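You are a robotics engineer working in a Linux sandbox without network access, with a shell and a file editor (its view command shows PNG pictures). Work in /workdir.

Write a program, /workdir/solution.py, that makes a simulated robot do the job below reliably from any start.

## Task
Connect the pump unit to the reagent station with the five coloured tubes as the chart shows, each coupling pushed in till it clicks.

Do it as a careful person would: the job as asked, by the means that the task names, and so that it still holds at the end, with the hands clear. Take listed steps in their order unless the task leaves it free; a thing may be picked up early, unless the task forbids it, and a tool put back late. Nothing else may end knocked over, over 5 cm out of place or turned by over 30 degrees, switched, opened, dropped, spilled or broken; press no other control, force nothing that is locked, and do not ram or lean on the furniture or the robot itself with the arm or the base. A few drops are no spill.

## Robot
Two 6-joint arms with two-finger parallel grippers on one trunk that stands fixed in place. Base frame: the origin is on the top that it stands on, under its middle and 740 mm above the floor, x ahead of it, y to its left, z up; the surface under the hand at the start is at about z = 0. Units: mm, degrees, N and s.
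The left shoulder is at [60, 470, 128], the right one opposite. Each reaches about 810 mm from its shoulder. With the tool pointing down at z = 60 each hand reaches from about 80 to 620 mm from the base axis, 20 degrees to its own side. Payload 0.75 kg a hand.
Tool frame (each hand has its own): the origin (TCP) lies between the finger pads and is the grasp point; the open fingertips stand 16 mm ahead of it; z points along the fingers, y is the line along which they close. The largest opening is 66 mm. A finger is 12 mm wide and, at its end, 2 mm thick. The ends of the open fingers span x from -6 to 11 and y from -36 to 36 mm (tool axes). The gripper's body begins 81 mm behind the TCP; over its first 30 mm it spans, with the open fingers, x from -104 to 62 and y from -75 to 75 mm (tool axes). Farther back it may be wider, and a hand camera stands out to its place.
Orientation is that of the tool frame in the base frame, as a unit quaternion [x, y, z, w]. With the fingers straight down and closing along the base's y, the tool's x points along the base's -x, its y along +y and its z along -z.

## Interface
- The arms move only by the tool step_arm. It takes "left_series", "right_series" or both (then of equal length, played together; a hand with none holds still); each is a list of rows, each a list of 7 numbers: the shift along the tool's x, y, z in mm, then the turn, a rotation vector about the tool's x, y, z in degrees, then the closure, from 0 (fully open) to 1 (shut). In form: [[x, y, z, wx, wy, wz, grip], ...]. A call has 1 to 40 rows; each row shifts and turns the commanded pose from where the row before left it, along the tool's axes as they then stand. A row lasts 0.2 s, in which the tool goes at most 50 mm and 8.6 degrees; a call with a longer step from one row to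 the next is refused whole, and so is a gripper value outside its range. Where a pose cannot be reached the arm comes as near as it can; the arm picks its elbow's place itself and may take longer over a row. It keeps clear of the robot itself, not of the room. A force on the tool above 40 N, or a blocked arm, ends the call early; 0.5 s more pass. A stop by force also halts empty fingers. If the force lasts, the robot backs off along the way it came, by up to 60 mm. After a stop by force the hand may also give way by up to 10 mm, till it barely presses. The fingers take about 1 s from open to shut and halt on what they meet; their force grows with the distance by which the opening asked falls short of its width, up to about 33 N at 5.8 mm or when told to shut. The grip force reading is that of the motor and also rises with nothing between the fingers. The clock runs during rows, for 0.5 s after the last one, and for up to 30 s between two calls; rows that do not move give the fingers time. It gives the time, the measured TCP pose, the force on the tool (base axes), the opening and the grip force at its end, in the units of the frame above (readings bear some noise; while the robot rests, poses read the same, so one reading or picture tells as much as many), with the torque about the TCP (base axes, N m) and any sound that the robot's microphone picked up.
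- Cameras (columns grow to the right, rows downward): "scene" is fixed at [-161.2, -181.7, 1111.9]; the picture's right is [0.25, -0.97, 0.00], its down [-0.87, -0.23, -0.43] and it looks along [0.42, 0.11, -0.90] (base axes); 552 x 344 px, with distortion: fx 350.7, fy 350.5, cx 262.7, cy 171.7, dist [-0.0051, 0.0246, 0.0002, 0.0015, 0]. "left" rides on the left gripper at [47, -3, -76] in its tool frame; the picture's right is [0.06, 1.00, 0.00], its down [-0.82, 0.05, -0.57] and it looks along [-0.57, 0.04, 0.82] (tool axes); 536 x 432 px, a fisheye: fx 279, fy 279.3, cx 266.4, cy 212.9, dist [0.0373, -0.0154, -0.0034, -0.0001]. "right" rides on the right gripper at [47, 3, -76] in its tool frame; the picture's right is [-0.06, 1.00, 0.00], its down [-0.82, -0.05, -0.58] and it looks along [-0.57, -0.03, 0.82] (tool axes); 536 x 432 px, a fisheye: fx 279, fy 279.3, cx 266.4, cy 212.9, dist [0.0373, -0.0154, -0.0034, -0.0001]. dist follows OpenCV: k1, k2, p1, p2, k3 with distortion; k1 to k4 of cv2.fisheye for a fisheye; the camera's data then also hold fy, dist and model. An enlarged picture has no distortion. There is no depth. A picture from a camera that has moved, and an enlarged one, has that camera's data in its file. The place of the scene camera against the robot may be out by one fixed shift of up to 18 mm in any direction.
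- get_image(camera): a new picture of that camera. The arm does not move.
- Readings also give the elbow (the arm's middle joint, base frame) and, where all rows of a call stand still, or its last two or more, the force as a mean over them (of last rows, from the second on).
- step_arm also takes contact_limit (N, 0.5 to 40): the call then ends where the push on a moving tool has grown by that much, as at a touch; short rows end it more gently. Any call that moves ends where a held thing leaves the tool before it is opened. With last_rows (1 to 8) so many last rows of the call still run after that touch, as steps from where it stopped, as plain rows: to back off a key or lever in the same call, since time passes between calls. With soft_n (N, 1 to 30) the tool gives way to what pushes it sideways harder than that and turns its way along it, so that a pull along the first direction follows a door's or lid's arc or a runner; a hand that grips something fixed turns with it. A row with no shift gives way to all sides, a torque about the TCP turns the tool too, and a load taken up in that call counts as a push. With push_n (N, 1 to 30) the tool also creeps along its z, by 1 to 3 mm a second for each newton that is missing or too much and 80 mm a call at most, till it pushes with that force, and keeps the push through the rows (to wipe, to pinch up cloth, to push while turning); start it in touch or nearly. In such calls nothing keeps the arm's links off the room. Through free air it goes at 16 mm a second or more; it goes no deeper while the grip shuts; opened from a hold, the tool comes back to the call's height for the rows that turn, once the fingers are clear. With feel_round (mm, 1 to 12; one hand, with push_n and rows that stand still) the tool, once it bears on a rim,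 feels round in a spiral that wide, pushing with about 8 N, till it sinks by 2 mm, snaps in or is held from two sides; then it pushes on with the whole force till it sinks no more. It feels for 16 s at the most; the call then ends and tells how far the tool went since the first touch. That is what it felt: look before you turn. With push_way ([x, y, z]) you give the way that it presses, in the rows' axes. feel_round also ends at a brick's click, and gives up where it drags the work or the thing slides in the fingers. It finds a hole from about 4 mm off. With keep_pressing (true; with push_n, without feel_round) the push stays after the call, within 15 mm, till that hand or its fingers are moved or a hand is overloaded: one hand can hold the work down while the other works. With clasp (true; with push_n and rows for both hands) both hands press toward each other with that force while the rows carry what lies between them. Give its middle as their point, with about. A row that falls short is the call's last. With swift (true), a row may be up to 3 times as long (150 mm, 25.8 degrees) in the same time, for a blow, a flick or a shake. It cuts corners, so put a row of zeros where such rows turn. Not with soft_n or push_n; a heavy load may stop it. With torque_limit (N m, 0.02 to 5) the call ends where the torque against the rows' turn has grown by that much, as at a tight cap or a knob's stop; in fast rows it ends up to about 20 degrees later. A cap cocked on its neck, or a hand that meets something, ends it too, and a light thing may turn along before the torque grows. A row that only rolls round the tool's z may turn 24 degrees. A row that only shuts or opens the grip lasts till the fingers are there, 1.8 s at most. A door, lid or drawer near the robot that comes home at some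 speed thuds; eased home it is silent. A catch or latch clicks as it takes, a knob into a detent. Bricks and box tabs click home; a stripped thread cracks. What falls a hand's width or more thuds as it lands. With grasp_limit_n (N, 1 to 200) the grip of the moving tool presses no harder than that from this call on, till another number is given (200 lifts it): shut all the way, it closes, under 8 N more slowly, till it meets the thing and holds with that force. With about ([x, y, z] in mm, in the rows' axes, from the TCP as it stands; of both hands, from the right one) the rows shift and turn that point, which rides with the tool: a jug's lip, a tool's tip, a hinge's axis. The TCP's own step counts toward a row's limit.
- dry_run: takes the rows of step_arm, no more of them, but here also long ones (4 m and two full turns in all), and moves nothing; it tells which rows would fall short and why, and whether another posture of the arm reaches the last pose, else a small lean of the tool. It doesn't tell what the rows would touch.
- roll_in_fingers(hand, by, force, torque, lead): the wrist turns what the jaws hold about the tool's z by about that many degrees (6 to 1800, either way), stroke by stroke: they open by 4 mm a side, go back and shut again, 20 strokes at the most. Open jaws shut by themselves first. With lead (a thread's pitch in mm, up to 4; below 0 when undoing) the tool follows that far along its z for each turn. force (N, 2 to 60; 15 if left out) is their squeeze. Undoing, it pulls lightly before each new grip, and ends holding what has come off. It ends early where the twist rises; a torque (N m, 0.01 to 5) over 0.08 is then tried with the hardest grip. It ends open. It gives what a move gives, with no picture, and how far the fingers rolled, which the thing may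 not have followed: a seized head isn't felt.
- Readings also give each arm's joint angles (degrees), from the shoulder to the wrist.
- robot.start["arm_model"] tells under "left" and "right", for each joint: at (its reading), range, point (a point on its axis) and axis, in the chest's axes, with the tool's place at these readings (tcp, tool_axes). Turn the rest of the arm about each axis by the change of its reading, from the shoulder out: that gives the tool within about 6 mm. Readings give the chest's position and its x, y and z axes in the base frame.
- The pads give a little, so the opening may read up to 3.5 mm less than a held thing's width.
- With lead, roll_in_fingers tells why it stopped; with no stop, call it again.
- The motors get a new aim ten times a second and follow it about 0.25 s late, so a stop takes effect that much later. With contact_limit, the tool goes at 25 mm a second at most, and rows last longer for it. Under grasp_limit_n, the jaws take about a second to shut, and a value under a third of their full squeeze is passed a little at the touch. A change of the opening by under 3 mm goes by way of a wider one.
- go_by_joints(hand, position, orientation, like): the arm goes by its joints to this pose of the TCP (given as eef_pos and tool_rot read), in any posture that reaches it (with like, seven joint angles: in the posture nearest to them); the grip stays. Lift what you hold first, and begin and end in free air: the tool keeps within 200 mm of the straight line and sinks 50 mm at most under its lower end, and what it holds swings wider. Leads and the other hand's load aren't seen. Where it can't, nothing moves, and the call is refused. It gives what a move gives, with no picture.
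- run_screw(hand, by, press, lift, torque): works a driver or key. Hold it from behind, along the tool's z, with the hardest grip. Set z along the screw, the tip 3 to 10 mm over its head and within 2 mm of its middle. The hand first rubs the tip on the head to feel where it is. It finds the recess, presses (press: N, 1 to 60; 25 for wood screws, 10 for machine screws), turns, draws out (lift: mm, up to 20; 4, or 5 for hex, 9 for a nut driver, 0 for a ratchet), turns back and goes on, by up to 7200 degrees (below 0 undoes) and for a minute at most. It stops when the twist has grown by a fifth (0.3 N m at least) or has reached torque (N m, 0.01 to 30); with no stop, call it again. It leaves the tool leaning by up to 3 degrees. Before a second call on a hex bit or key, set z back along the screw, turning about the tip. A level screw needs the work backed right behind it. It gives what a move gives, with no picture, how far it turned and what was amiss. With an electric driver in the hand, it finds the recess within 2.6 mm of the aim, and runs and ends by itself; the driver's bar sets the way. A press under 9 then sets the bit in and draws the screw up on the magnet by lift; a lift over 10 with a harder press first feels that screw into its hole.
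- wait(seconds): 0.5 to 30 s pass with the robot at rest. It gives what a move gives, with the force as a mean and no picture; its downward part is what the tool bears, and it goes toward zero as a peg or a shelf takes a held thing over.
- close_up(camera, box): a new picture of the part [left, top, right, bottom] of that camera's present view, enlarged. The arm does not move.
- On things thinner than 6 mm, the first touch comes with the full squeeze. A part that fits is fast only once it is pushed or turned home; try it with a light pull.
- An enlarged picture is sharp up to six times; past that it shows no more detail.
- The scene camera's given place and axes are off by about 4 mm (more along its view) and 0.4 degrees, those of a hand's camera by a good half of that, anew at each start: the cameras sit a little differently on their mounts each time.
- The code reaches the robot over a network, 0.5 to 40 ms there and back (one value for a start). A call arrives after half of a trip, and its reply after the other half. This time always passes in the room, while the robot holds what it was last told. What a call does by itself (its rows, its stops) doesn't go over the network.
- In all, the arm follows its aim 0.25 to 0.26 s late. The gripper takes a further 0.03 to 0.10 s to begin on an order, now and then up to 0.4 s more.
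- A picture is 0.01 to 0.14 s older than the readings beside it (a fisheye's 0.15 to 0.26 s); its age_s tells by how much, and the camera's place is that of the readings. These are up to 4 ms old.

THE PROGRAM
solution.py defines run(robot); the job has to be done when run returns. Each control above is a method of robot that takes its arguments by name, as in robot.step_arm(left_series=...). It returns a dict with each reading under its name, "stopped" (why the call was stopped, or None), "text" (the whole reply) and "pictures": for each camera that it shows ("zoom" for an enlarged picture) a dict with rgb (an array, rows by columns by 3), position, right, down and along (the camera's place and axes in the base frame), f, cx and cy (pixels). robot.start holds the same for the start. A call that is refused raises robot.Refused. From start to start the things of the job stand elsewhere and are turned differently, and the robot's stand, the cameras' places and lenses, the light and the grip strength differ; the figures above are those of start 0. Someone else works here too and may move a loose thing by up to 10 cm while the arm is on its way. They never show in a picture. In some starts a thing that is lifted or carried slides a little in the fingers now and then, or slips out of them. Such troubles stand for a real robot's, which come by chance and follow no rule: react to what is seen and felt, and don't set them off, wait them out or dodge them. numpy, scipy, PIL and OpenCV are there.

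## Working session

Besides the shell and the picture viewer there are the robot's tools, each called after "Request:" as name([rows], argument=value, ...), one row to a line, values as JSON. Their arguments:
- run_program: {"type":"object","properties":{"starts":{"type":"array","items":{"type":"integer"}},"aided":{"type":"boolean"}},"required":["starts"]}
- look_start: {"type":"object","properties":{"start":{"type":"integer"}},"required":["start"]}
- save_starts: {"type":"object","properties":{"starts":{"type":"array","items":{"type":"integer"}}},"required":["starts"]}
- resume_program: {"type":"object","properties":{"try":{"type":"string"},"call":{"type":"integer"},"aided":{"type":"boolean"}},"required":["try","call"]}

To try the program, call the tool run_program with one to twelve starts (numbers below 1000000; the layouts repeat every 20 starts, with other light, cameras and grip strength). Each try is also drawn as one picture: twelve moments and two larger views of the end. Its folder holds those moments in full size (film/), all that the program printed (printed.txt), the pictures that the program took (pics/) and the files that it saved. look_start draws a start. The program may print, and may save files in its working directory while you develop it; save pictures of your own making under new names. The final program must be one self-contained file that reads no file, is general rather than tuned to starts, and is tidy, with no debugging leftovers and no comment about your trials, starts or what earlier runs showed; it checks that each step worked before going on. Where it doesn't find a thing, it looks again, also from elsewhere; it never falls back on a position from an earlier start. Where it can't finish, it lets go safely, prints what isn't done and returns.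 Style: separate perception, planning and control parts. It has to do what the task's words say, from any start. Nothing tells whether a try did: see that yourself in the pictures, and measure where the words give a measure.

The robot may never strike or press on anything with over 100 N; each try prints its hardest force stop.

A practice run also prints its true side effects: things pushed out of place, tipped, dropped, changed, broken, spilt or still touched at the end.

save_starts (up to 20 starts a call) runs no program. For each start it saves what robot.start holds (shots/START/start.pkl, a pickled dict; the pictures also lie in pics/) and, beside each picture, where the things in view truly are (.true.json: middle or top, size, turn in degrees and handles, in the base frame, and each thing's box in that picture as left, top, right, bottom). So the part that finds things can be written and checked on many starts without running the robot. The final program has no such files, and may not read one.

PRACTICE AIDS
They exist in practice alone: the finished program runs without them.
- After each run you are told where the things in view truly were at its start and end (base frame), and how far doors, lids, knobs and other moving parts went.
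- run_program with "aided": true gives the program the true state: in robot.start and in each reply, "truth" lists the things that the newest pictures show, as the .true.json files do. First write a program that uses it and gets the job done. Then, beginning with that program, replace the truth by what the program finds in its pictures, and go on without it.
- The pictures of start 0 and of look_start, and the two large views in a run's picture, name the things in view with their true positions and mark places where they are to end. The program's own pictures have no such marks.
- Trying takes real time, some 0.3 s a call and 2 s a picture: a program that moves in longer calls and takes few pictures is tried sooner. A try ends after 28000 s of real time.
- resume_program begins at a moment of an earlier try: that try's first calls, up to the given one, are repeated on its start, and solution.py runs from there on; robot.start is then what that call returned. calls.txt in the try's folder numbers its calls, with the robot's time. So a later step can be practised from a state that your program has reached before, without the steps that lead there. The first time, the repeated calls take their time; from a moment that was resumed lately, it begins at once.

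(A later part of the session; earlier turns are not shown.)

View /workdir/v/scenes0.png

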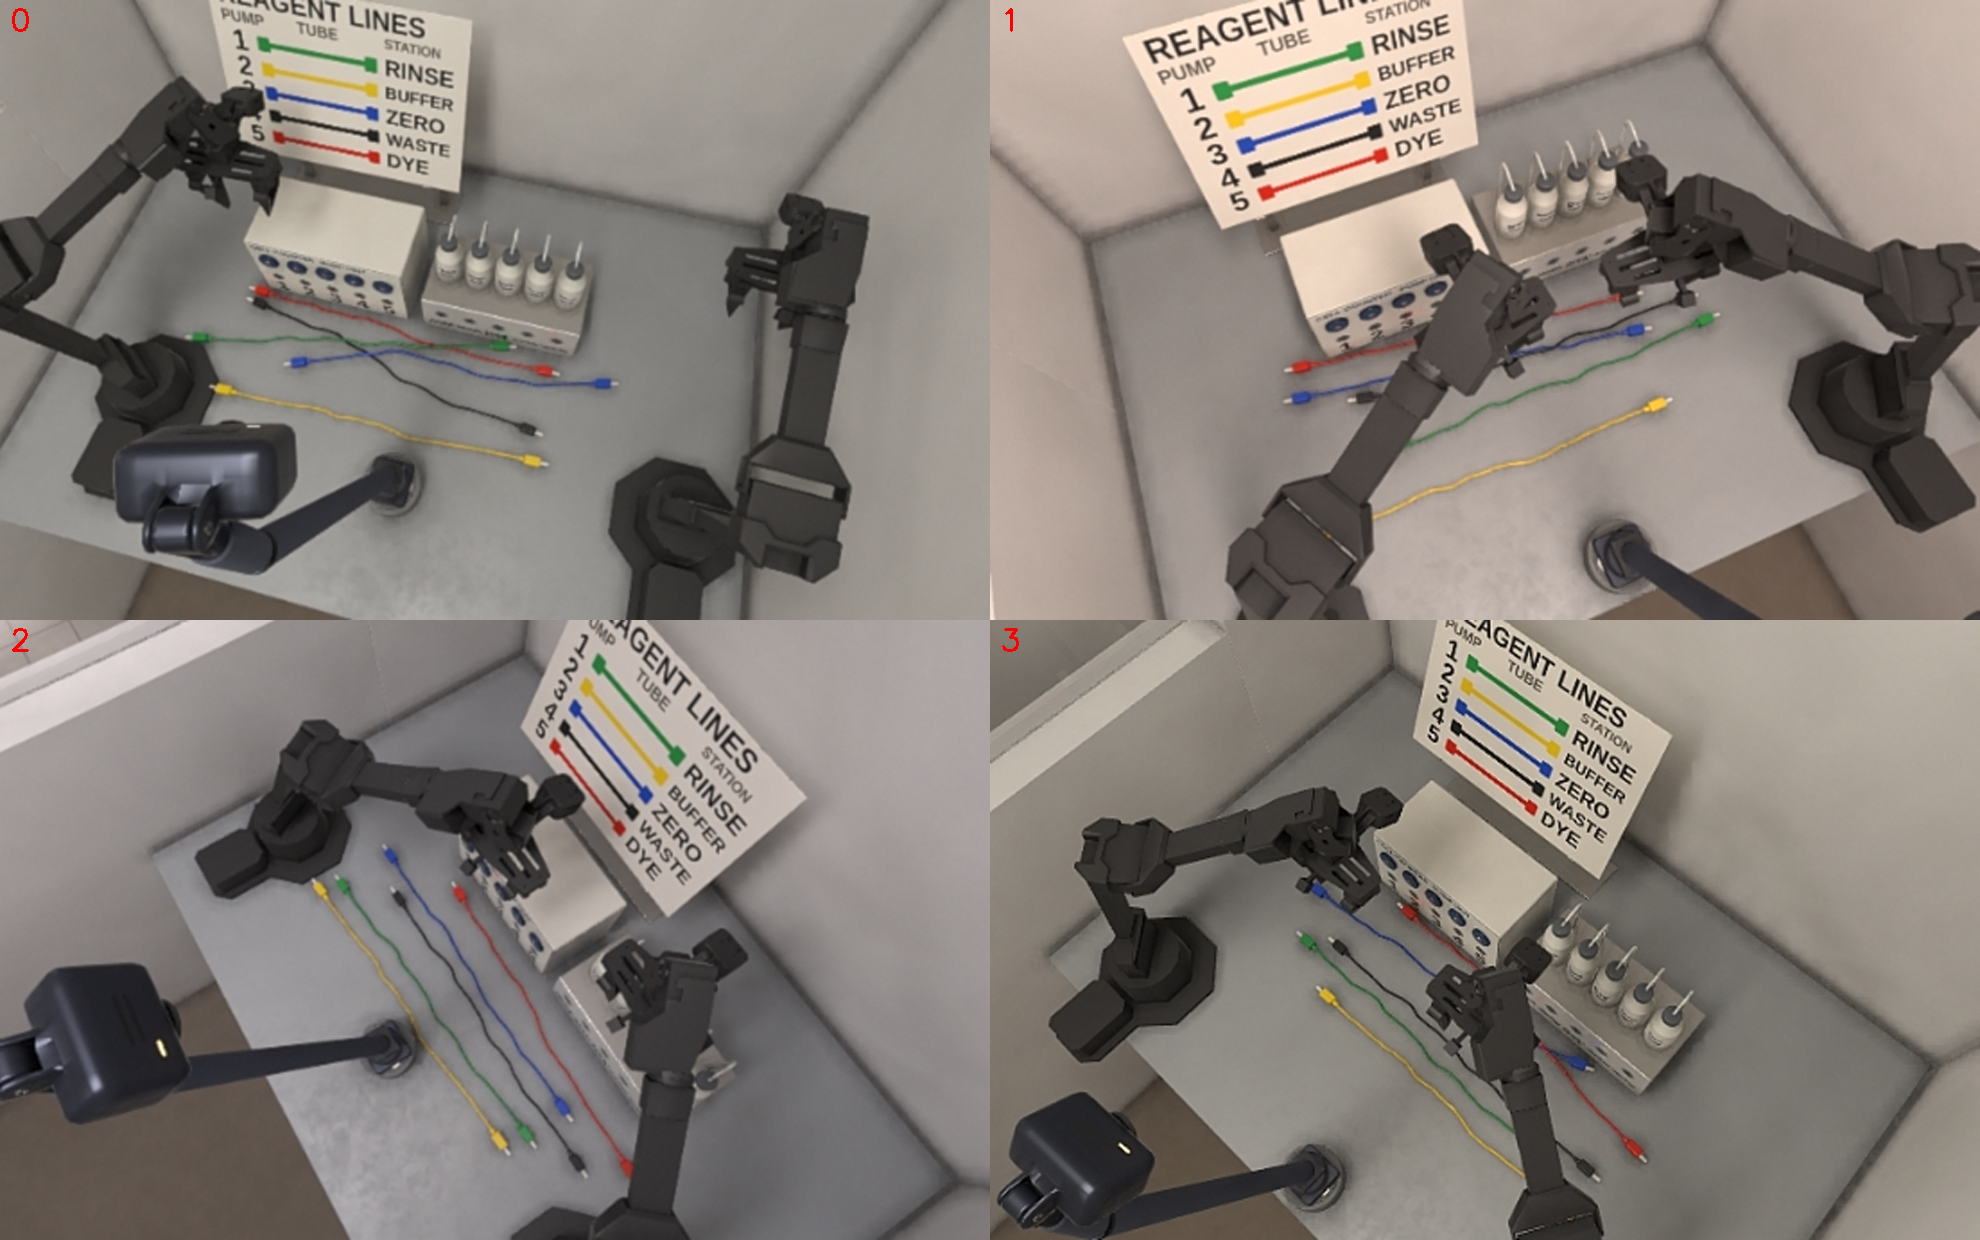

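View /workdir/v/scenes1.png

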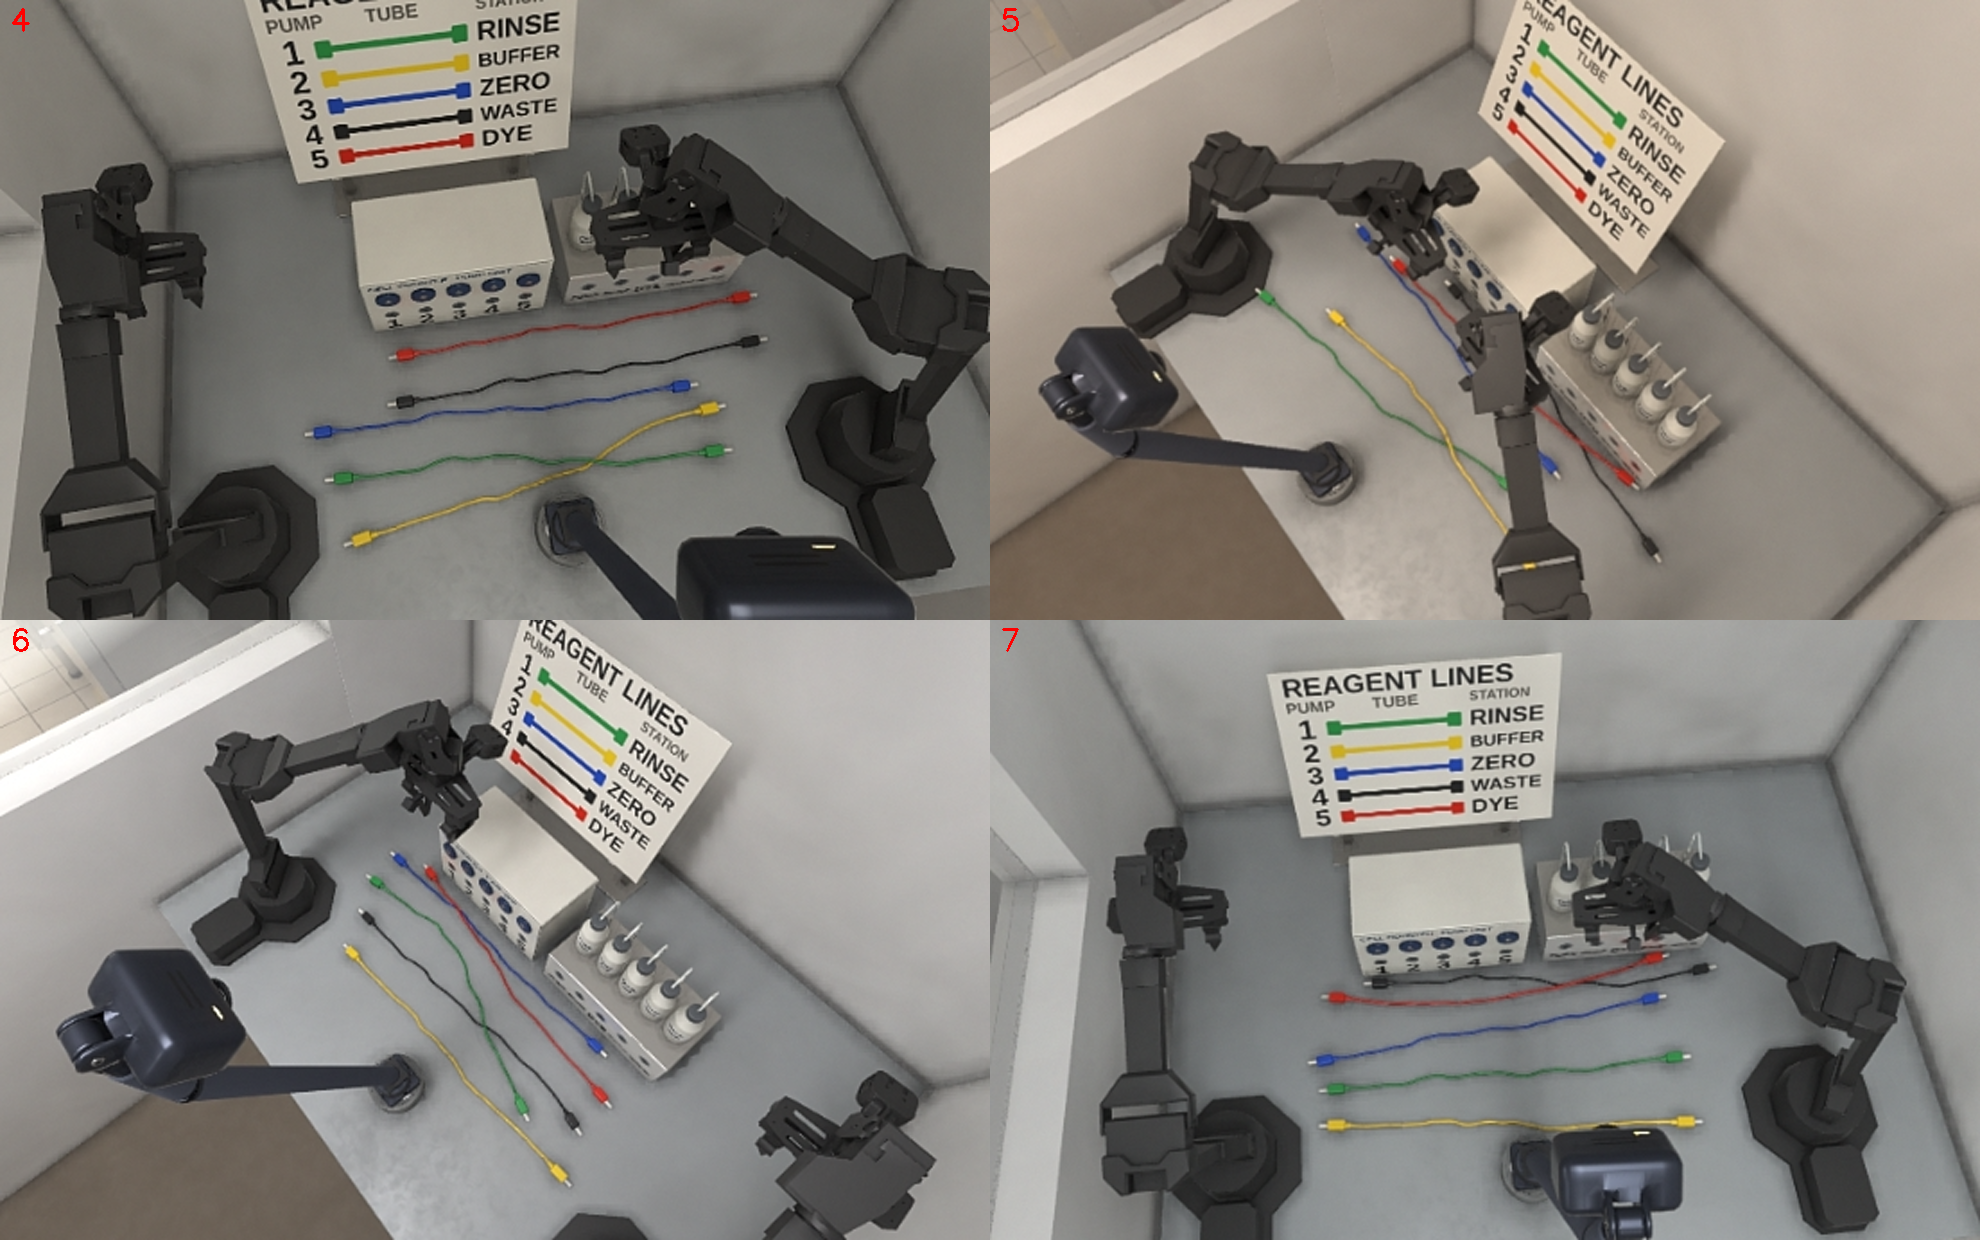

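View /workdir/v/scenes2.png

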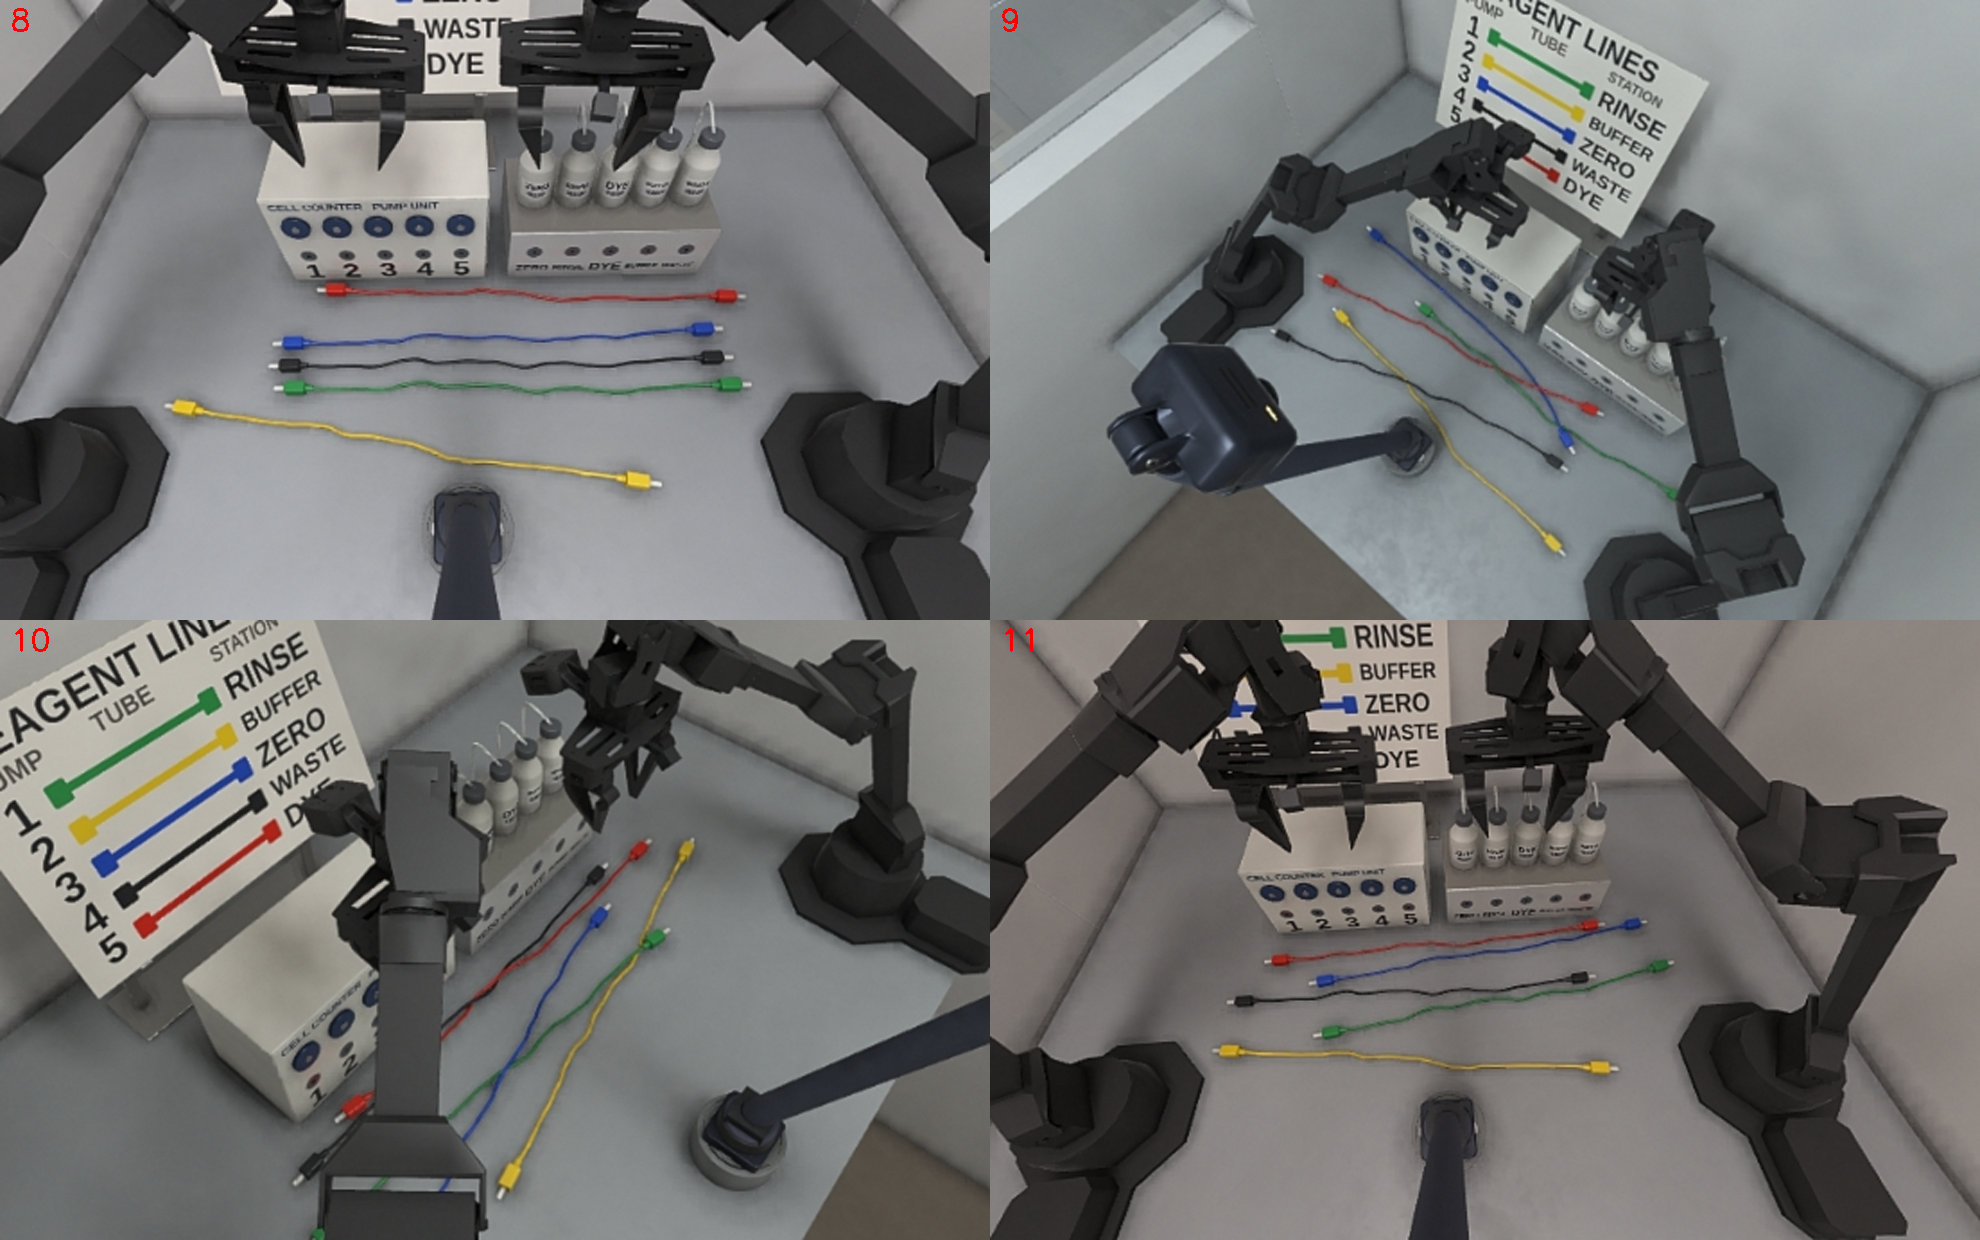

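View /workdir/v/scenes3.png

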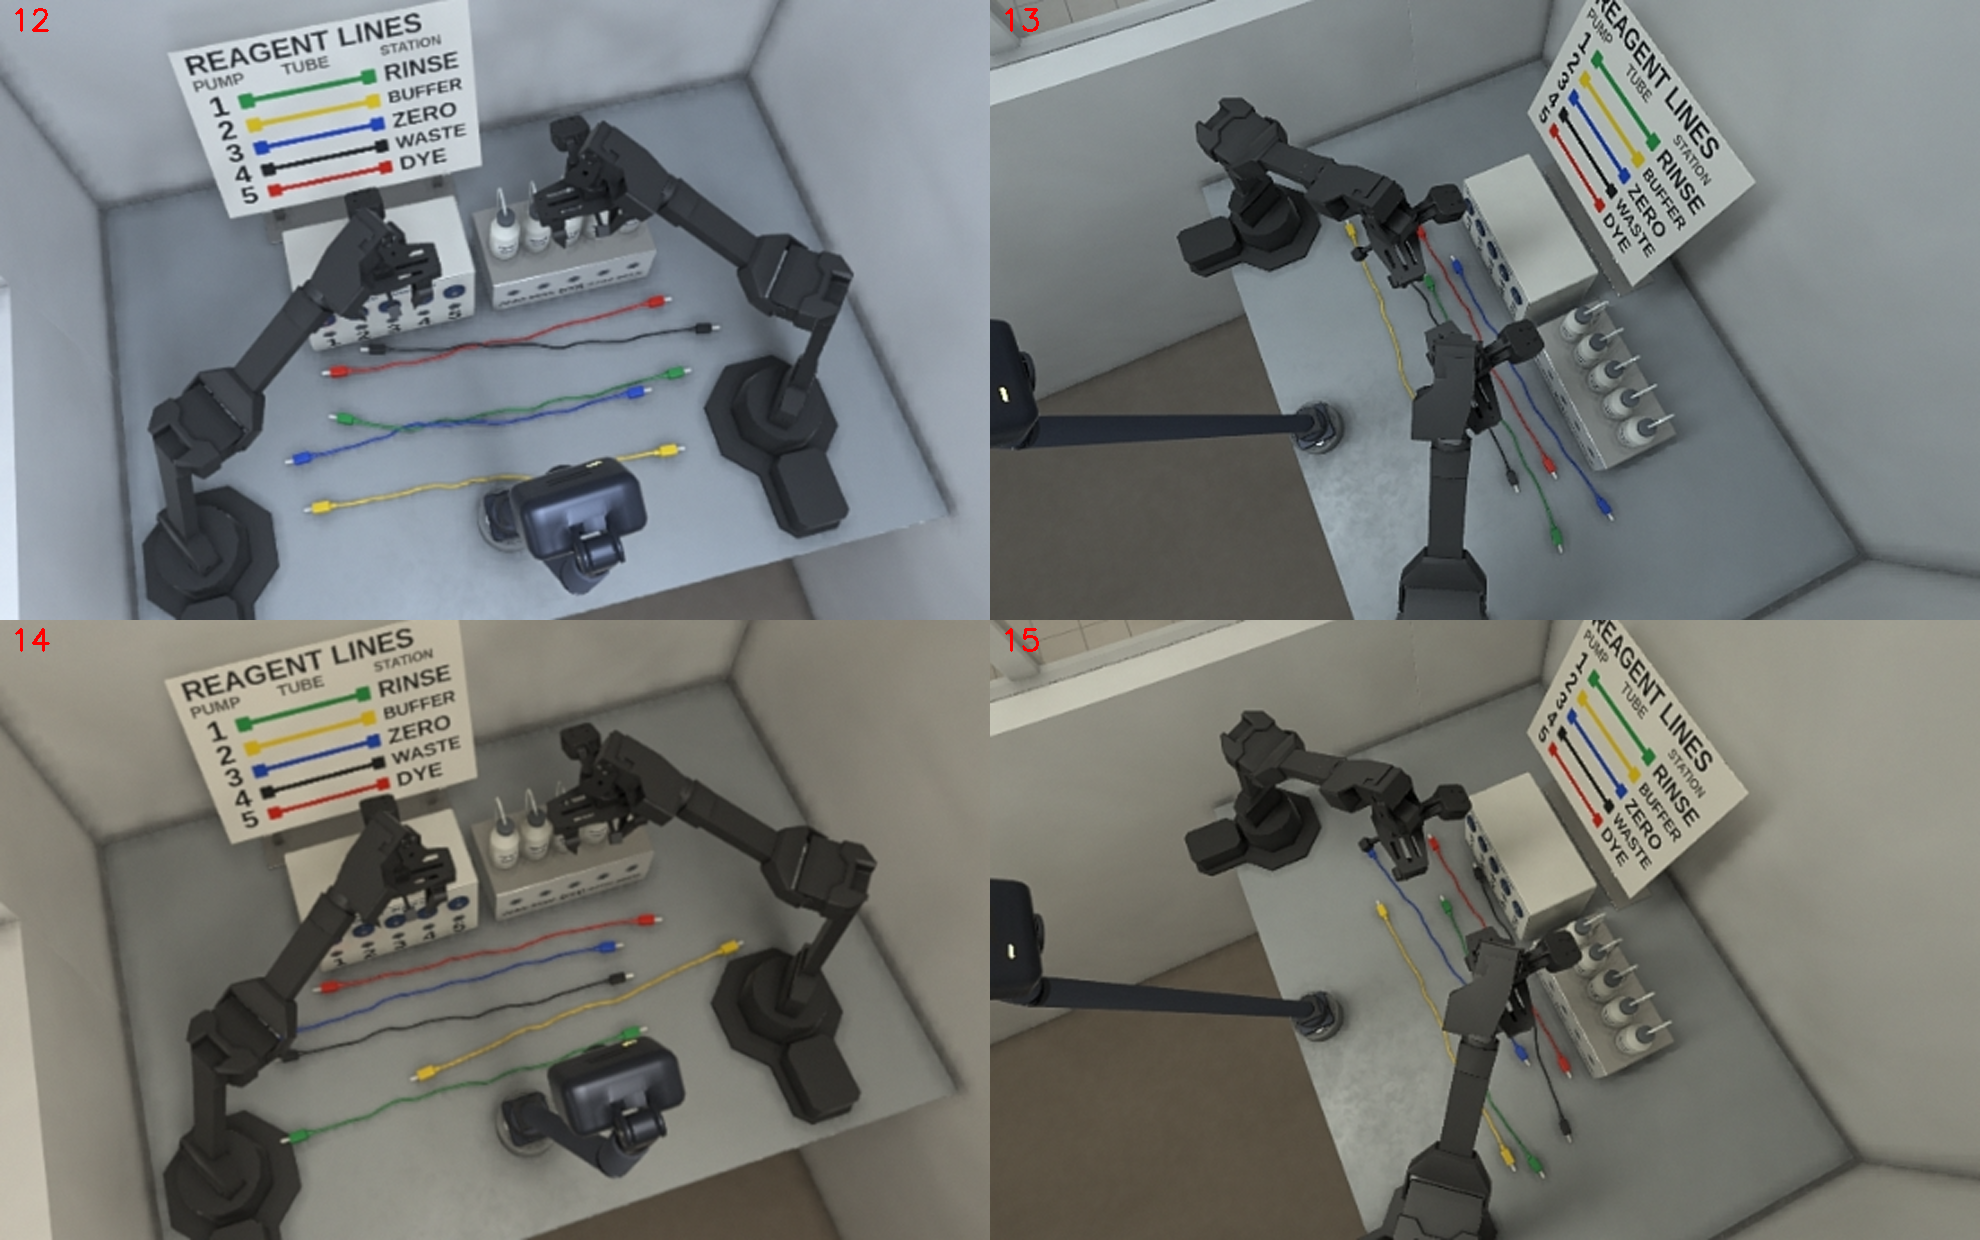

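View /workdir/v/scenes4.png

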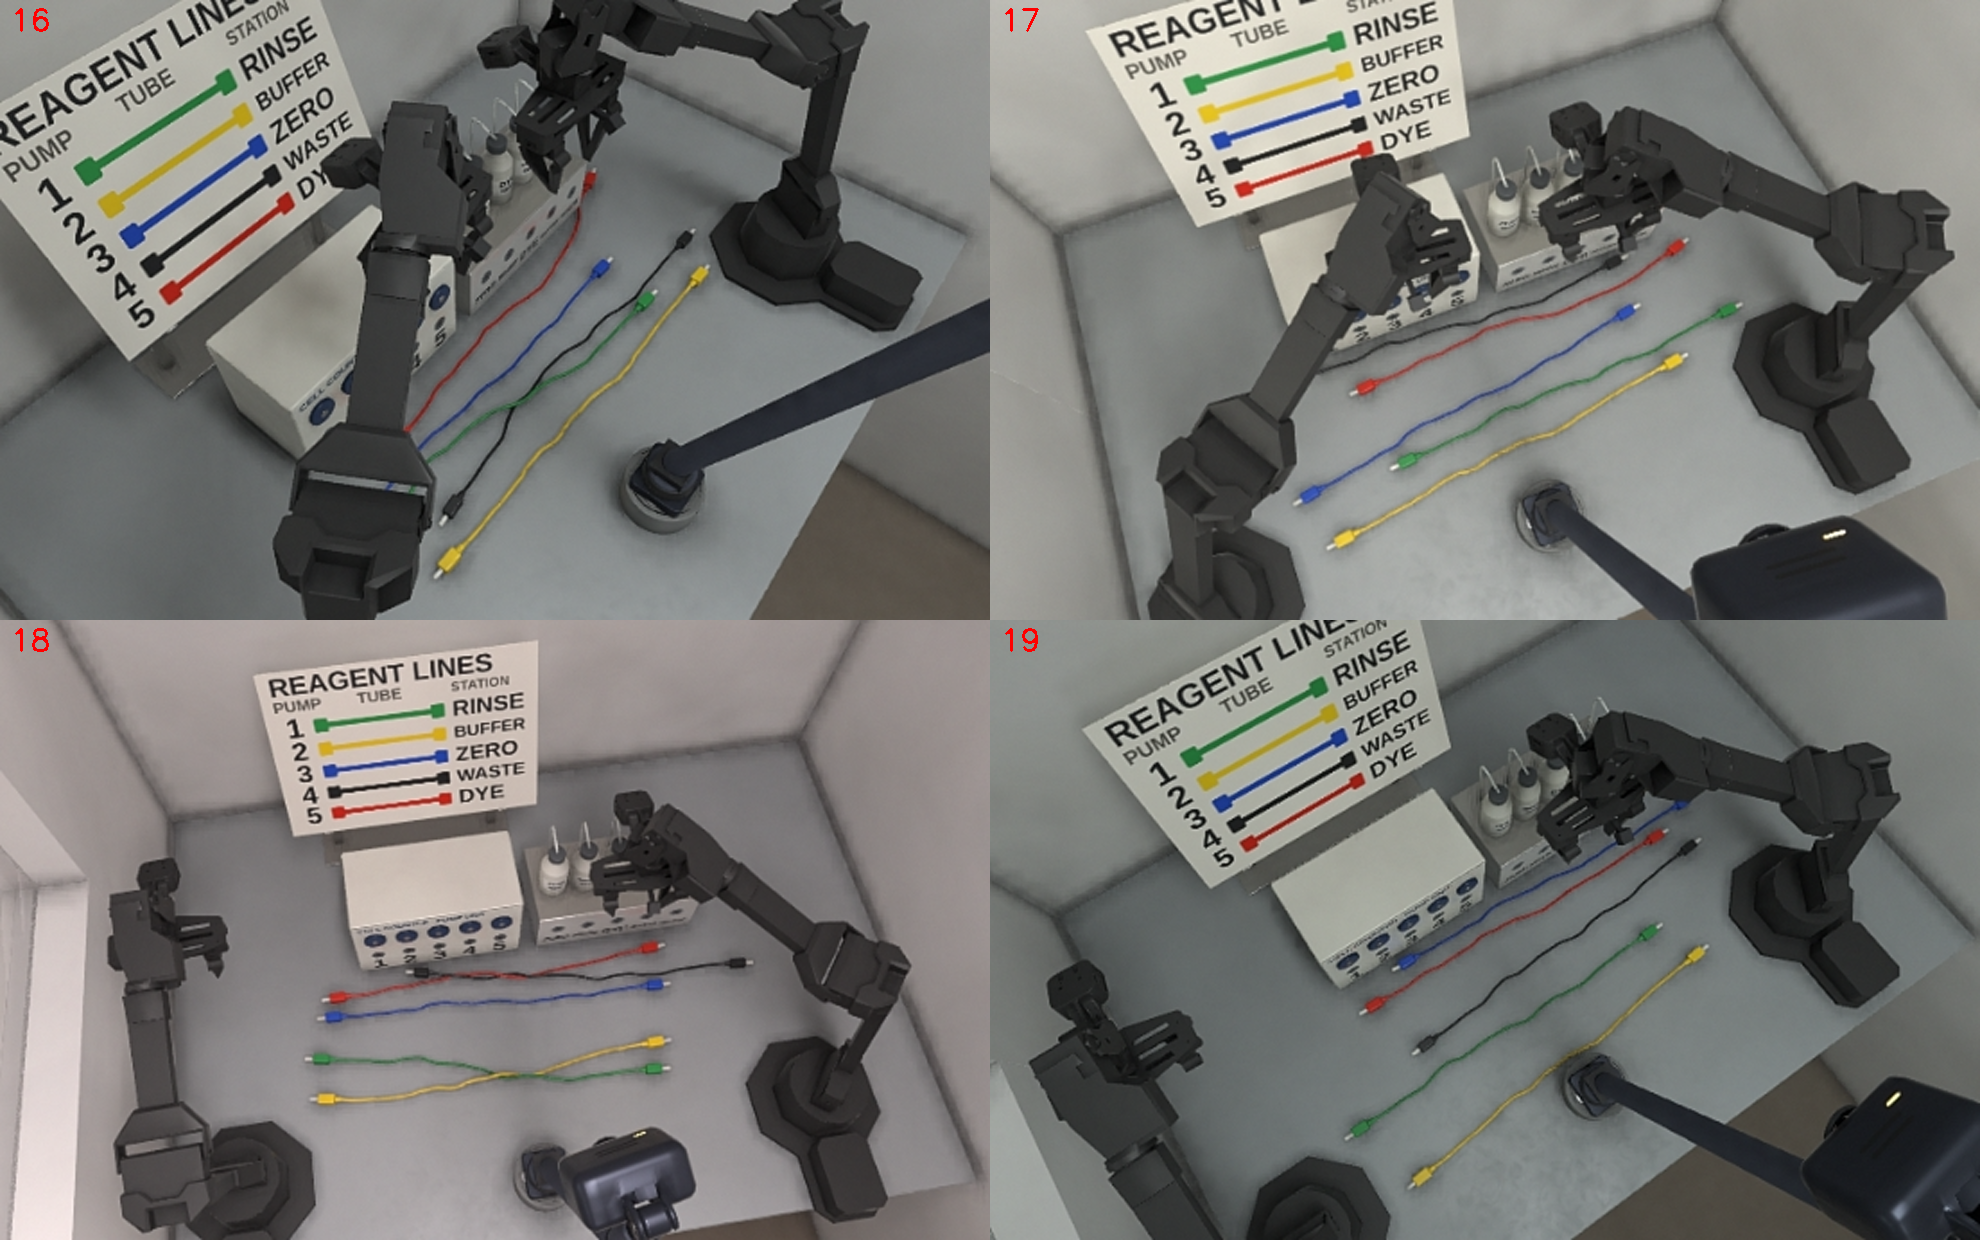

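```bash
cd /workdir; python3 -c "
import json,pickle
import numpy as np
for s in range(20):
    T={}
    for c in ['scene','left','right']:
        for t in json.load(open(f'shots/{s}/pics/000_{c}.true.json'))['things']:
            T[(t['name'],tuple(t['centre']))]=t
    o=[]
    for (n,c),t in sorted(T.items()):
        if 'coupling' in n: o.append('%s(%d,%d,%d%s)'%(n[:3],*c,'' if t['tilt']==90 else ' t%d'%t['tilt']))
        elif 'tube' not in n: o.append(str(t))
    d=pickle.load(open(f'shots/{s}/start.pkl','rb'))
    p=d['pictures']
    print(s,' '.join(o))
    print('   ',p['scene']['position'],p['scene']['rgb'].shape,p['scene']['f'],p['scene']['model'],p['left']['rgb'].shape,p['left']['f'],p['left'].get('model'),d['left_eef_pos'],d['right_eef_pos'],d['arm_model']['left']['point'][1])
"

```

```text
0 bla(154,-205,8) bla(269,358,8) blu(172,240,8) blu(272,-320,8) gre(173,439,8) gre(298,-123,8 t89) red(270,-212,8) red(295,363,8) yel(89,352,8) yel(102,-224,8)
    [-161.2 -181.7 1111.9] (344, 552, 3) 350.7 radial (432, 536, 3) 279.0 fisheye [301.2, 291.1, 324.0] [300.4, -470.0, 324.0] [60.0, 470.0, 0.0]
1 bla(331,-304,8) bla(371,270,8) blu(309,-200,8) blu(410,367,8) gre(273,257,8) gre(282,-319,8) red(373,-218,8) red(460,351,8) yel(182,-169,8) yel(190,407,8)
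    [  33.5  231.1 1063.3] (344, 552, 3) 367.2 radial (432, 536, 3) 279.0 fisheye [264.8, 117.5, 323.2] [264.9, -113.9, 322.9] [60.0, 470.0, 0.0]
2 bla(161,240,8) bla(175,-336,8) blu(193,327,8) blu(206,-249,8) gre(83,323,8) gre(128,-252,8) red(242,-390,8) red(266,185,8) yel(42,338,8) yel(84,-236,8)
    [  70.7 -188.6 1116.2] (344, 552, 3) 336.3 radial (432, 536, 3) 279.0 fisheye [276.4, 87.3, 322.8] [304.5, -180.6, 323.6] [60.0, 470.0, 0.0]
3 bla(308,-314,8) bla(311,262,8) blu(364,373,8) blu(435,-196,8) gre(274,-263,8) gre(279,313,8) red(385,-352,8) red(445,217,8) yel(231,210,8) yel(235,-366,8)
    [   7.5 -311.  1420.9] (344, 552, 3) 472.4 radial (432, 536, 3) 279.0 fisheye [301.6, 185.5, 344.1] [275.3, -90.0, 325.6] [60.0, 470.0, 0.0]
4 bla(230,218,8) bla(246,-357,8) blu(189,-225,8) blu(201,351,8) gre(81,-247,8) gre(126,325,8) red(308,209,8) red(325,-367,8) yel(34,305,8) yel(147,-257,8)
    [-103.3  166.2 1097.8] (344, 552, 3) 391.5 radial (432, 536, 3) 279.0 fisheye [299.8, 469.3, 323.6] [266.2, -110.7, 322.7] [60.0, 470.0, 0.0]
5 bla(353,-430,8) bla(388,143,8) blu(311,-224,8) blu(325,352,8) gre(99,352,8) gre(232,-205,8) red(337,251,8) red(400,-321,9 t88) yel(176,-336,8) yel(180,235,8)
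    [ -31.5 -402.4 1423.7] (344, 552, 3) 460.0 radial (432, 536, 3) 279.0 fisheye [269.9, 105.0, 322.8] [254.9, -136.8, 323.4] [60.0, 470.0, 0.0]
6 bla(164,315,8) bla(200,-258,8) blu(303,385,8) blu(331,-190,8) gre(148,-180,8) gre(230,373,8) red(272,-260,8) red(333,312,8 t88) yel(93,271,8) yel(121,-304,8)
    [ -26.6 -253.5 1113. ] (344, 552, 3) 324.4 radial (432, 536, 3) 279.0 fisheye [291.8, 201.5, 352.0] [300.2, -469.7, 324.1] [60.0, 470.0, 0.0]
7 bla(317,-345,8) bla(342,227,8) blu(212,327,8) blu(270,-246,8) gre(161,310,8) gre(162,-266,8) red(323,303,8) red(346,-267,8) yel(53,-263,8) yel(101,311,8)
    [-235.1  144.9 1416.8] (344, 552, 3) 477.3 radial (432, 536, 3) 279.0 fisheye [300.2, 469.4, 324.2] [254.5, -136.6, 323.0] [60.0, 470.0, 0.0]
8 bla(215,-338,8) bla(215,238,8) blu(249,239,8) blu(259,-337,8) gre(175,-350,8) gre(182,226,8) red(313,-385,8) red(337,190,8) yel(55,-205,8) yel(158,362,8)
    [-81.8  -1.6 636.8] (344, 552, 3) 284.4 radial (432, 536, 3) 279.0 fisheye [270.2, 103.6, 322.9] [266.6, -111.0, 323.1] [60.0, 470.0, 0.0]
9 bla(13,336,8) bla(146,-222,8) blu(190,-216,8 t91) blu(296,344,8) gre(229,-422,8) gre(229,152,8) red(157,347,8) red(265,-218,9 t87) yel(33,-297,8) yel(114,271,8)
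    [ -80.3 -208.9 1104. ] (344, 552, 3) 329.9 radial (432, 536, 3) 279.0 fisheye [279.9, 75.5, 323.2] [299.6, -187.7, 323.8] [60.0, 470.0, 0.0]
10 bla(359,332,8) bla(360,-243,8) blu(217,386,8) blu(312,-181,8) gre(231,-199,8 t88) gre(294,373,8) red(338,-325,8) red(373,248,9 t87) yel(177,197,8) yel(284,-369,8)
    [-20.2 503.2 945.8] (344, 552, 3) 465.9 radial (432, 536, 3) 279.0 fisheye [302.1, 185.6, 323.7] [276.7, -82.7, 322.7] [60.0, 470.0, 0.0]
11 bla(223,335,8) bla(226,-241,8) blu(251,204,8) blu(330,-366,8) gre(158,183,8) gre(239,-386,8) red(298,289,8) red(332,-286,8) yel(74,-235,8) yel(140,337,8)
    [-78.4  -5.9 640.4] (344, 552, 3) 222.1 radial (432, 536, 3) 279.0 fisheye [265.3, 117.0, 323.3] [273.5, -93.8, 322.6] [60.0, 470.0, 0.0]
12 bla(237,-418,8) bla(336,149,8) blu(154,-266,8) blu(177,307,8) gre(171,-343,8) gre(227,225,9 t87) red(305,-354,8) red(311,221,8) yel(45,-285,8) yel(91,289,8)
    [-242.4  112.9 1409.3] (344, 552, 3) 477.3 radial (432, 536, 3) 279.0 fisheye [266.5, 113.2, 322.9] [306.9, -175.4, 323.8] [60.0, 470.0, 0.0]
13 bla(288,326,8) bla(310,-249,8) blu(400,204,8) blu(446,-370,8) gre(328,197,8) gre(338,-378,8) red(359,317,8) red(386,-259,8) yel(194,-191,8) yel(218,385,8)
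    [ 207.2 -227.8 1113.2] (344, 552, 3) 302.8 radial (432, 536, 3) 279.0 fisheye [260.1, 127.7, 323.2] [267.6, -107.9, 323.0] [60.0, 470.0, 0.0]
14 bla(190,-233,8) bla(228,341,8) blu(251,-239,8) blu(268,336,8) gre(92,-219,8) gre(94,357,8) red(278,-324,8) red(327,250,8) yel(131,133,8) yel(185,-441,8)
    [-263.2  161.1 1399. ] (344, 552, 3) 477.3 radial (432, 536, 3) 279.0 fisheye [271.0, 102.6, 322.9] [297.1, -192.6, 323.7] [60.0, 470.0, 0.0]
15 bla(363,-411,8) bla(446,156,8) blu(242,316,8) blu(351,-249,8) gre(279,-444,8) gre(346,114,8) red(385,269,8) red(418,-306,8) yel(211,166,8) yel(237,-410,8)
    [ 196.3 -295.5 1123.7] (344, 552, 3) 293.5 radial (432, 536, 3) 279.0 fisheye [270.8, 103.2, 322.9] [308.6, -172.9, 323.3] [60.0, 470.0, 0.0]
16 bla(187,-393,8) bla(192,180,8) blu(257,-261,8) blu(277,315,8) gre(172,-250,8) gre(241,315,8) red(304,156,8) red(377,-406,9 t93) yel(133,-342,8) yel(152,234,8)
    [-61.9 451.9 950.5] (344, 552, 3) 430.5 radial (432, 536, 3) 279.0 fisheye [271.8, 101.4, 322.9] [264.7, -116.8, 323.0] [60.0, 470.0, 0.0]
17 bla(337,-273,8) bla(339,302,8) blu(160,318,8) blu(248,-252,8) gre(154,167,8) gre(189,-408,8) red(285,188,8) red(323,-384,8) yel(82,290,8) yel(145,-283,8)
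    [ -48.8  161.  1085.5] (344, 552, 3) 389.2 radial (432, 536, 3) 279.0 fisheye [273.6, 95.6, 322.5] [255.2, -136.0, 323.1] [60.0, 470.0, 0.0]
18 bla(317,-420,8) bla(388,150,9 t86) blu(299,-262,8) blu(328,313,8) gre(149,-222,8) gre(256,340,8) red(363,303,8) red(371,-271,8) yel(185,337,8) yel(195,-236,8)
    [-222.4  152.6 1425.1] (344, 552, 3) 477.3 radial (432, 536, 3) 279.0 fisheye [300.3, 470.5, 324.0] [308.6, -173.6, 323.4] [60.0, 470.0, 0.0]
19 bla(204,185,8) bla(238,-391,8) blu(312,-438,8) blu(337,138,8) gre(152,341,8) gre(153,-235,8) red(286,-355,8) red(305,221,8) yel(39,299,8) yel(79,-275,8)
    [  39.4  237.1 1145.5] (344, 552, 3) 389.3 radial (432, 536, 3) 279.0 fisheye [300.2, 469.3, 324.1] [266.9, -110.5, 322.8] [60.0, 470.0, 0.0]
```

```bash
cd /workdir; mkdir -p dev; cat > solution.py <<'EOF'
import numpy as np, pickle, time
from scipy.spatial.transform import Rotation as Rot

def pose(r,h): return np.array(r[h+'_eef_pos']), Rot.from_quat(r[h+'_tool_rot']).as_matrix()
def toolR(yaw,pitch):
    R0=np.diag([-1.,1,-1])
    return Rot.from_euler('z',yaw,degrees=True).as_matrix()@Rot.from_euler('y',-pitch,degrees=True).as_matrix()@R0
def rows(p0,R0,p1,R1,g,sp=40,sa=8):
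    rv=Rot.from_matrix(R0.T@R1).as_rotvec()
    n=int(max(1,np.ceil(np.linalg.norm(p1-p0)/sp),np.ceil(np.degrees(np.linalg.norm(rv))/sa)))
    out=[];R=R0
    for i in range(n):
        out.append(list(R.T@(p1-p0)/n)+list(np.degrees(rv)/n)+[g])
        R=R@Rot.from_rotvec(rv/n).as_matrix()
    return out
def run(robot):
    r=robot.start
    log=[]
    cmd={h:pose(r,h) for h in ('left','right')}
    def go(h,p,R,g=0):
        p=np.array(p,float)
        t=time.time()
        r=robot.step_arm(**{h+'_series':rows(*cmd[h],p,R,g)})
        cmd[h]=(p,R)
        q,Q=pose(r,h)
        print('go',h,p,'->',q,np.degrees(Rot.from_matrix(Q@R.T).as_rotvec()).round(1),r['stopped'],r['t'],list(r['pictures']),time.time()-t)
        return r
    r=go('left',[250,400,300],toolR(0,0))
    print(r['text']); print(r.keys())
    for i in range(3):
        r=go('left',[250,400,300],toolR(0,0))
    r=go('right',[250,-400,300],toolR(0,0))
    def cu(c,b):
        t=time.time()
        r=robot.close_up(camera=c,box=b); log.append(r['pictures']); print(r['text'],{k:(v['rgb'].shape,v['f'],v['cx'],v['cy']) for k,v in r['pictures'].items()},time.time()-t)
    def im(c):
        t=time.time()
        r=robot.get_image(camera=c); log.append(r['pictures']); print(time.time()-t)
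    im('scene')
    cu('scene',[130,90,290,170])
    cu('scene',[270,60,420,170])
    cu('scene',[160,145,220,180])
    r=go('left',[250,130,120],toolR(0,35))
    im('left')
    cu('left',[100,80,436,350])
    r=go('right',[250,-200,120],toolR(0,35))
    im('right')
    cu('right',[100,80,436,350])
    im('scene')
    print(robot.dry_run(left_series=[[0,0,500,0,0,0,0]])['text'])
    pickle.dump(log,open('log.pkl','wb'))
EOF
```

```text
(no output)
```

Request:
run_program(starts=[8])

```text
start 8: the program ran to its end; ended at 11 s after 17 calls; force stops 0; side effects: none; picture: runs/003_start8/film.png
truly, at the start (base frame, mm): blue tube middle [254.0, -49.0, 3.0]; blue coupling middle [249.0, 239.0, 8.0], turned -89.0 degrees; blue coupling middle [259.0, -337.0, 8.0], turned -97.0 degrees; green tube middle [179.0, -62.0, 3.0]; green coupling middle [182.0, 226.0, 8.0], turned -62.0 degrees; green coupling middle [175.0, -350.0, 8.0], turned -70.0 degrees; red tube middle [325.0, -97.0, 3.0]; red coupling middle [337.0, 190.0, 8.0], turned -48.0 degrees; red coupling middle [313.0, -385.0, 8.0], turned -49.0 degrees; yellow tube middle [106.0, 78.0, 3.0]; yellow coupling middle [158.0, 362.0, 8.0], turned -74.0 degrees; yellow coupling middle [55.0, -205.0, 8.0], turned -117.0 degrees; black tube middle [215.0, -50.0, 3.0]; black coupling middle [215.0, 238.0, 8.0], turned -66.0 degrees; black coupling middle [215.0, -338.0, 8.0], turned -72.0 degrees
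truly, at the end (base frame, mm): blue tube middle [254.0, -49.0, 3.0]; blue coupling middle [249.0, 239.0, 8.0], turned -89.0 degrees; blue coupling middle [259.0, -337.0, 8.0], turned -97.0 degrees; green tube middle [179.0, -62.0, 3.0]; green coupling middle [182.0, 226.0, 8.0], turned -62.0 degrees; green coupling middle [175.0, -350.0, 8.0], turned -70.0 degrees; red tube middle [325.0, -97.0, 3.0]; red coupling middle [337.0, 190.0, 8.0], turned -48.0 degrees; red coupling middle [313.0, -385.0, 8.0], turned -49.0 degrees; yellow tube middle [106.0, 78.0, 3.0]; yellow coupling middle [158.0, 362.0, 8.0], turned -74.0 degrees; yellow coupling middle [55.0, -205.0, 8.0], turned -117.0 degrees; black tube middle [215.0, -50.0, 3.0]; black coupling middle [215.0, 238.0, 8.0], turned -66.0 degrees; black coupling middle [215.0, -338.0, 8.0], turned -72.0 degrees
wrist_torque: [0.0, -0.04, 0.09]
left_width: 66.2
left_finger_force: 0.0
left_joint angles: [20.0, -27.5, 0.0, 102.2, 0.6, 105.1, 20.5]
left_elbow: [-21.0, 498.4, 423.4]
right_eef_pos: [266.3, -111.4, 323.2]
right_tool_rot: [-0.003, 1.0, -0.01, -0.005]
right_wrist_force: [0.2, -1.2, -0.1]
right_wrist_torque: [0.04, -0.04, -0.01]
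right_width: 65.8
right_finger_force: 0.1
right_joint angles: [60.1, 17.3, 0.0, 47.8, 0.0, 116.2, 59.8]
right_elbow: [132.4, -346.2, 396.9]
left joints allow a turn about the tool's z of: [190.0, -150.0]
chest position: [0.1, 0.0, 128.0]
chest axes: [[1.0, 0.0, 0.0], [0.0, 1.0, 0.0], [0.0, 0.0, 1.0]]
head pan, tilt: [-1.2, 58.6]
dict_keys(['stopped', 'text', 't', 'left_eef_pos', 'left_tool_rot', 'left_wrist_force', 'left_wrist_torque', 'left_width', 'left_finger_force', 'left_joint angles', 'left_elbow', 'right_eef_pos', 'right_tool_rot', 'right_wrist_force', 'right_wrist_torque', 'right_width', 'right_finger_force', 'right_joint angles', 'right_elbow', "left joints allow a turn about the tool's z of", 'chest position', 'chest axes', 'head pan, tilt', 'pictures'])
go left [250. 400. 300.] -> [250.9 399.1 300.4] [-0.6  0.1  0.2] None 2.9 [] 0.7200517654418945
go left [250. 400. 300.] -> [250.8 399.1 300.3] [-0.6  0.1  0.2] None 3.6 [] 0.6336631774902344
go left [250. 400. 300.] -> [250.7 399.1 300.3] [-0.6  0.2  0.2] None 4.3 [] 0.5939698219299316
go right [ 250. -400.  300.] -> [ 251.2 -401.9  299.9] [ 0.7  0.2 -0.2] None 6.4 [] 1.6732640266418457
1.2983098030090332
3.44 times; it has an f, cx and cy of its own {'zoom': ((347, 552, 3), 979.4, 457.8, 317.1)} 0.5654304027557373
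3.15 times; it has an f, cx and cy of its own {'zoom': ((347, 552, 3), 895.2, 17.8, 352.0)} 0.594419002532959
9.17 times; it has an f, cx and cy of its own {'zoom': ((347, 552, 3), 2608.2, 943.7, 257.8)} 0.5030882358551025
go left [250. 130. 120.] -> [249.3 135.4 120.1] [ 0.1  0.2 -0.1] None 8.8 [] 1.8497798442840576
1.9168753623962402
1.29 times; it has an f, cx and cy of its own {'zoom': ((536, 536, 3), 360.4, 264.5, 263.7)} 1.082167387008667
go right [ 250. -200.  120.] -> [ 250.3 -201.7  122.2] [ 0.7  0.3 -0.4] None 10.8 [] 1.4336466789245605
1.3186585903167725
1.29 times; it has an f, cx and cy of its own {'zoom': ((536, 536, 3), 360.4, 264.5, 263.7)} 1.3235630989074707
0.5782961845397949
left hand would fall short: row 1 (row 1: joint 2 at its end (1 is at the shoulder); short by 63.0 mm and 0.0 degrees; no clear posture reaches the last pose from here)
```

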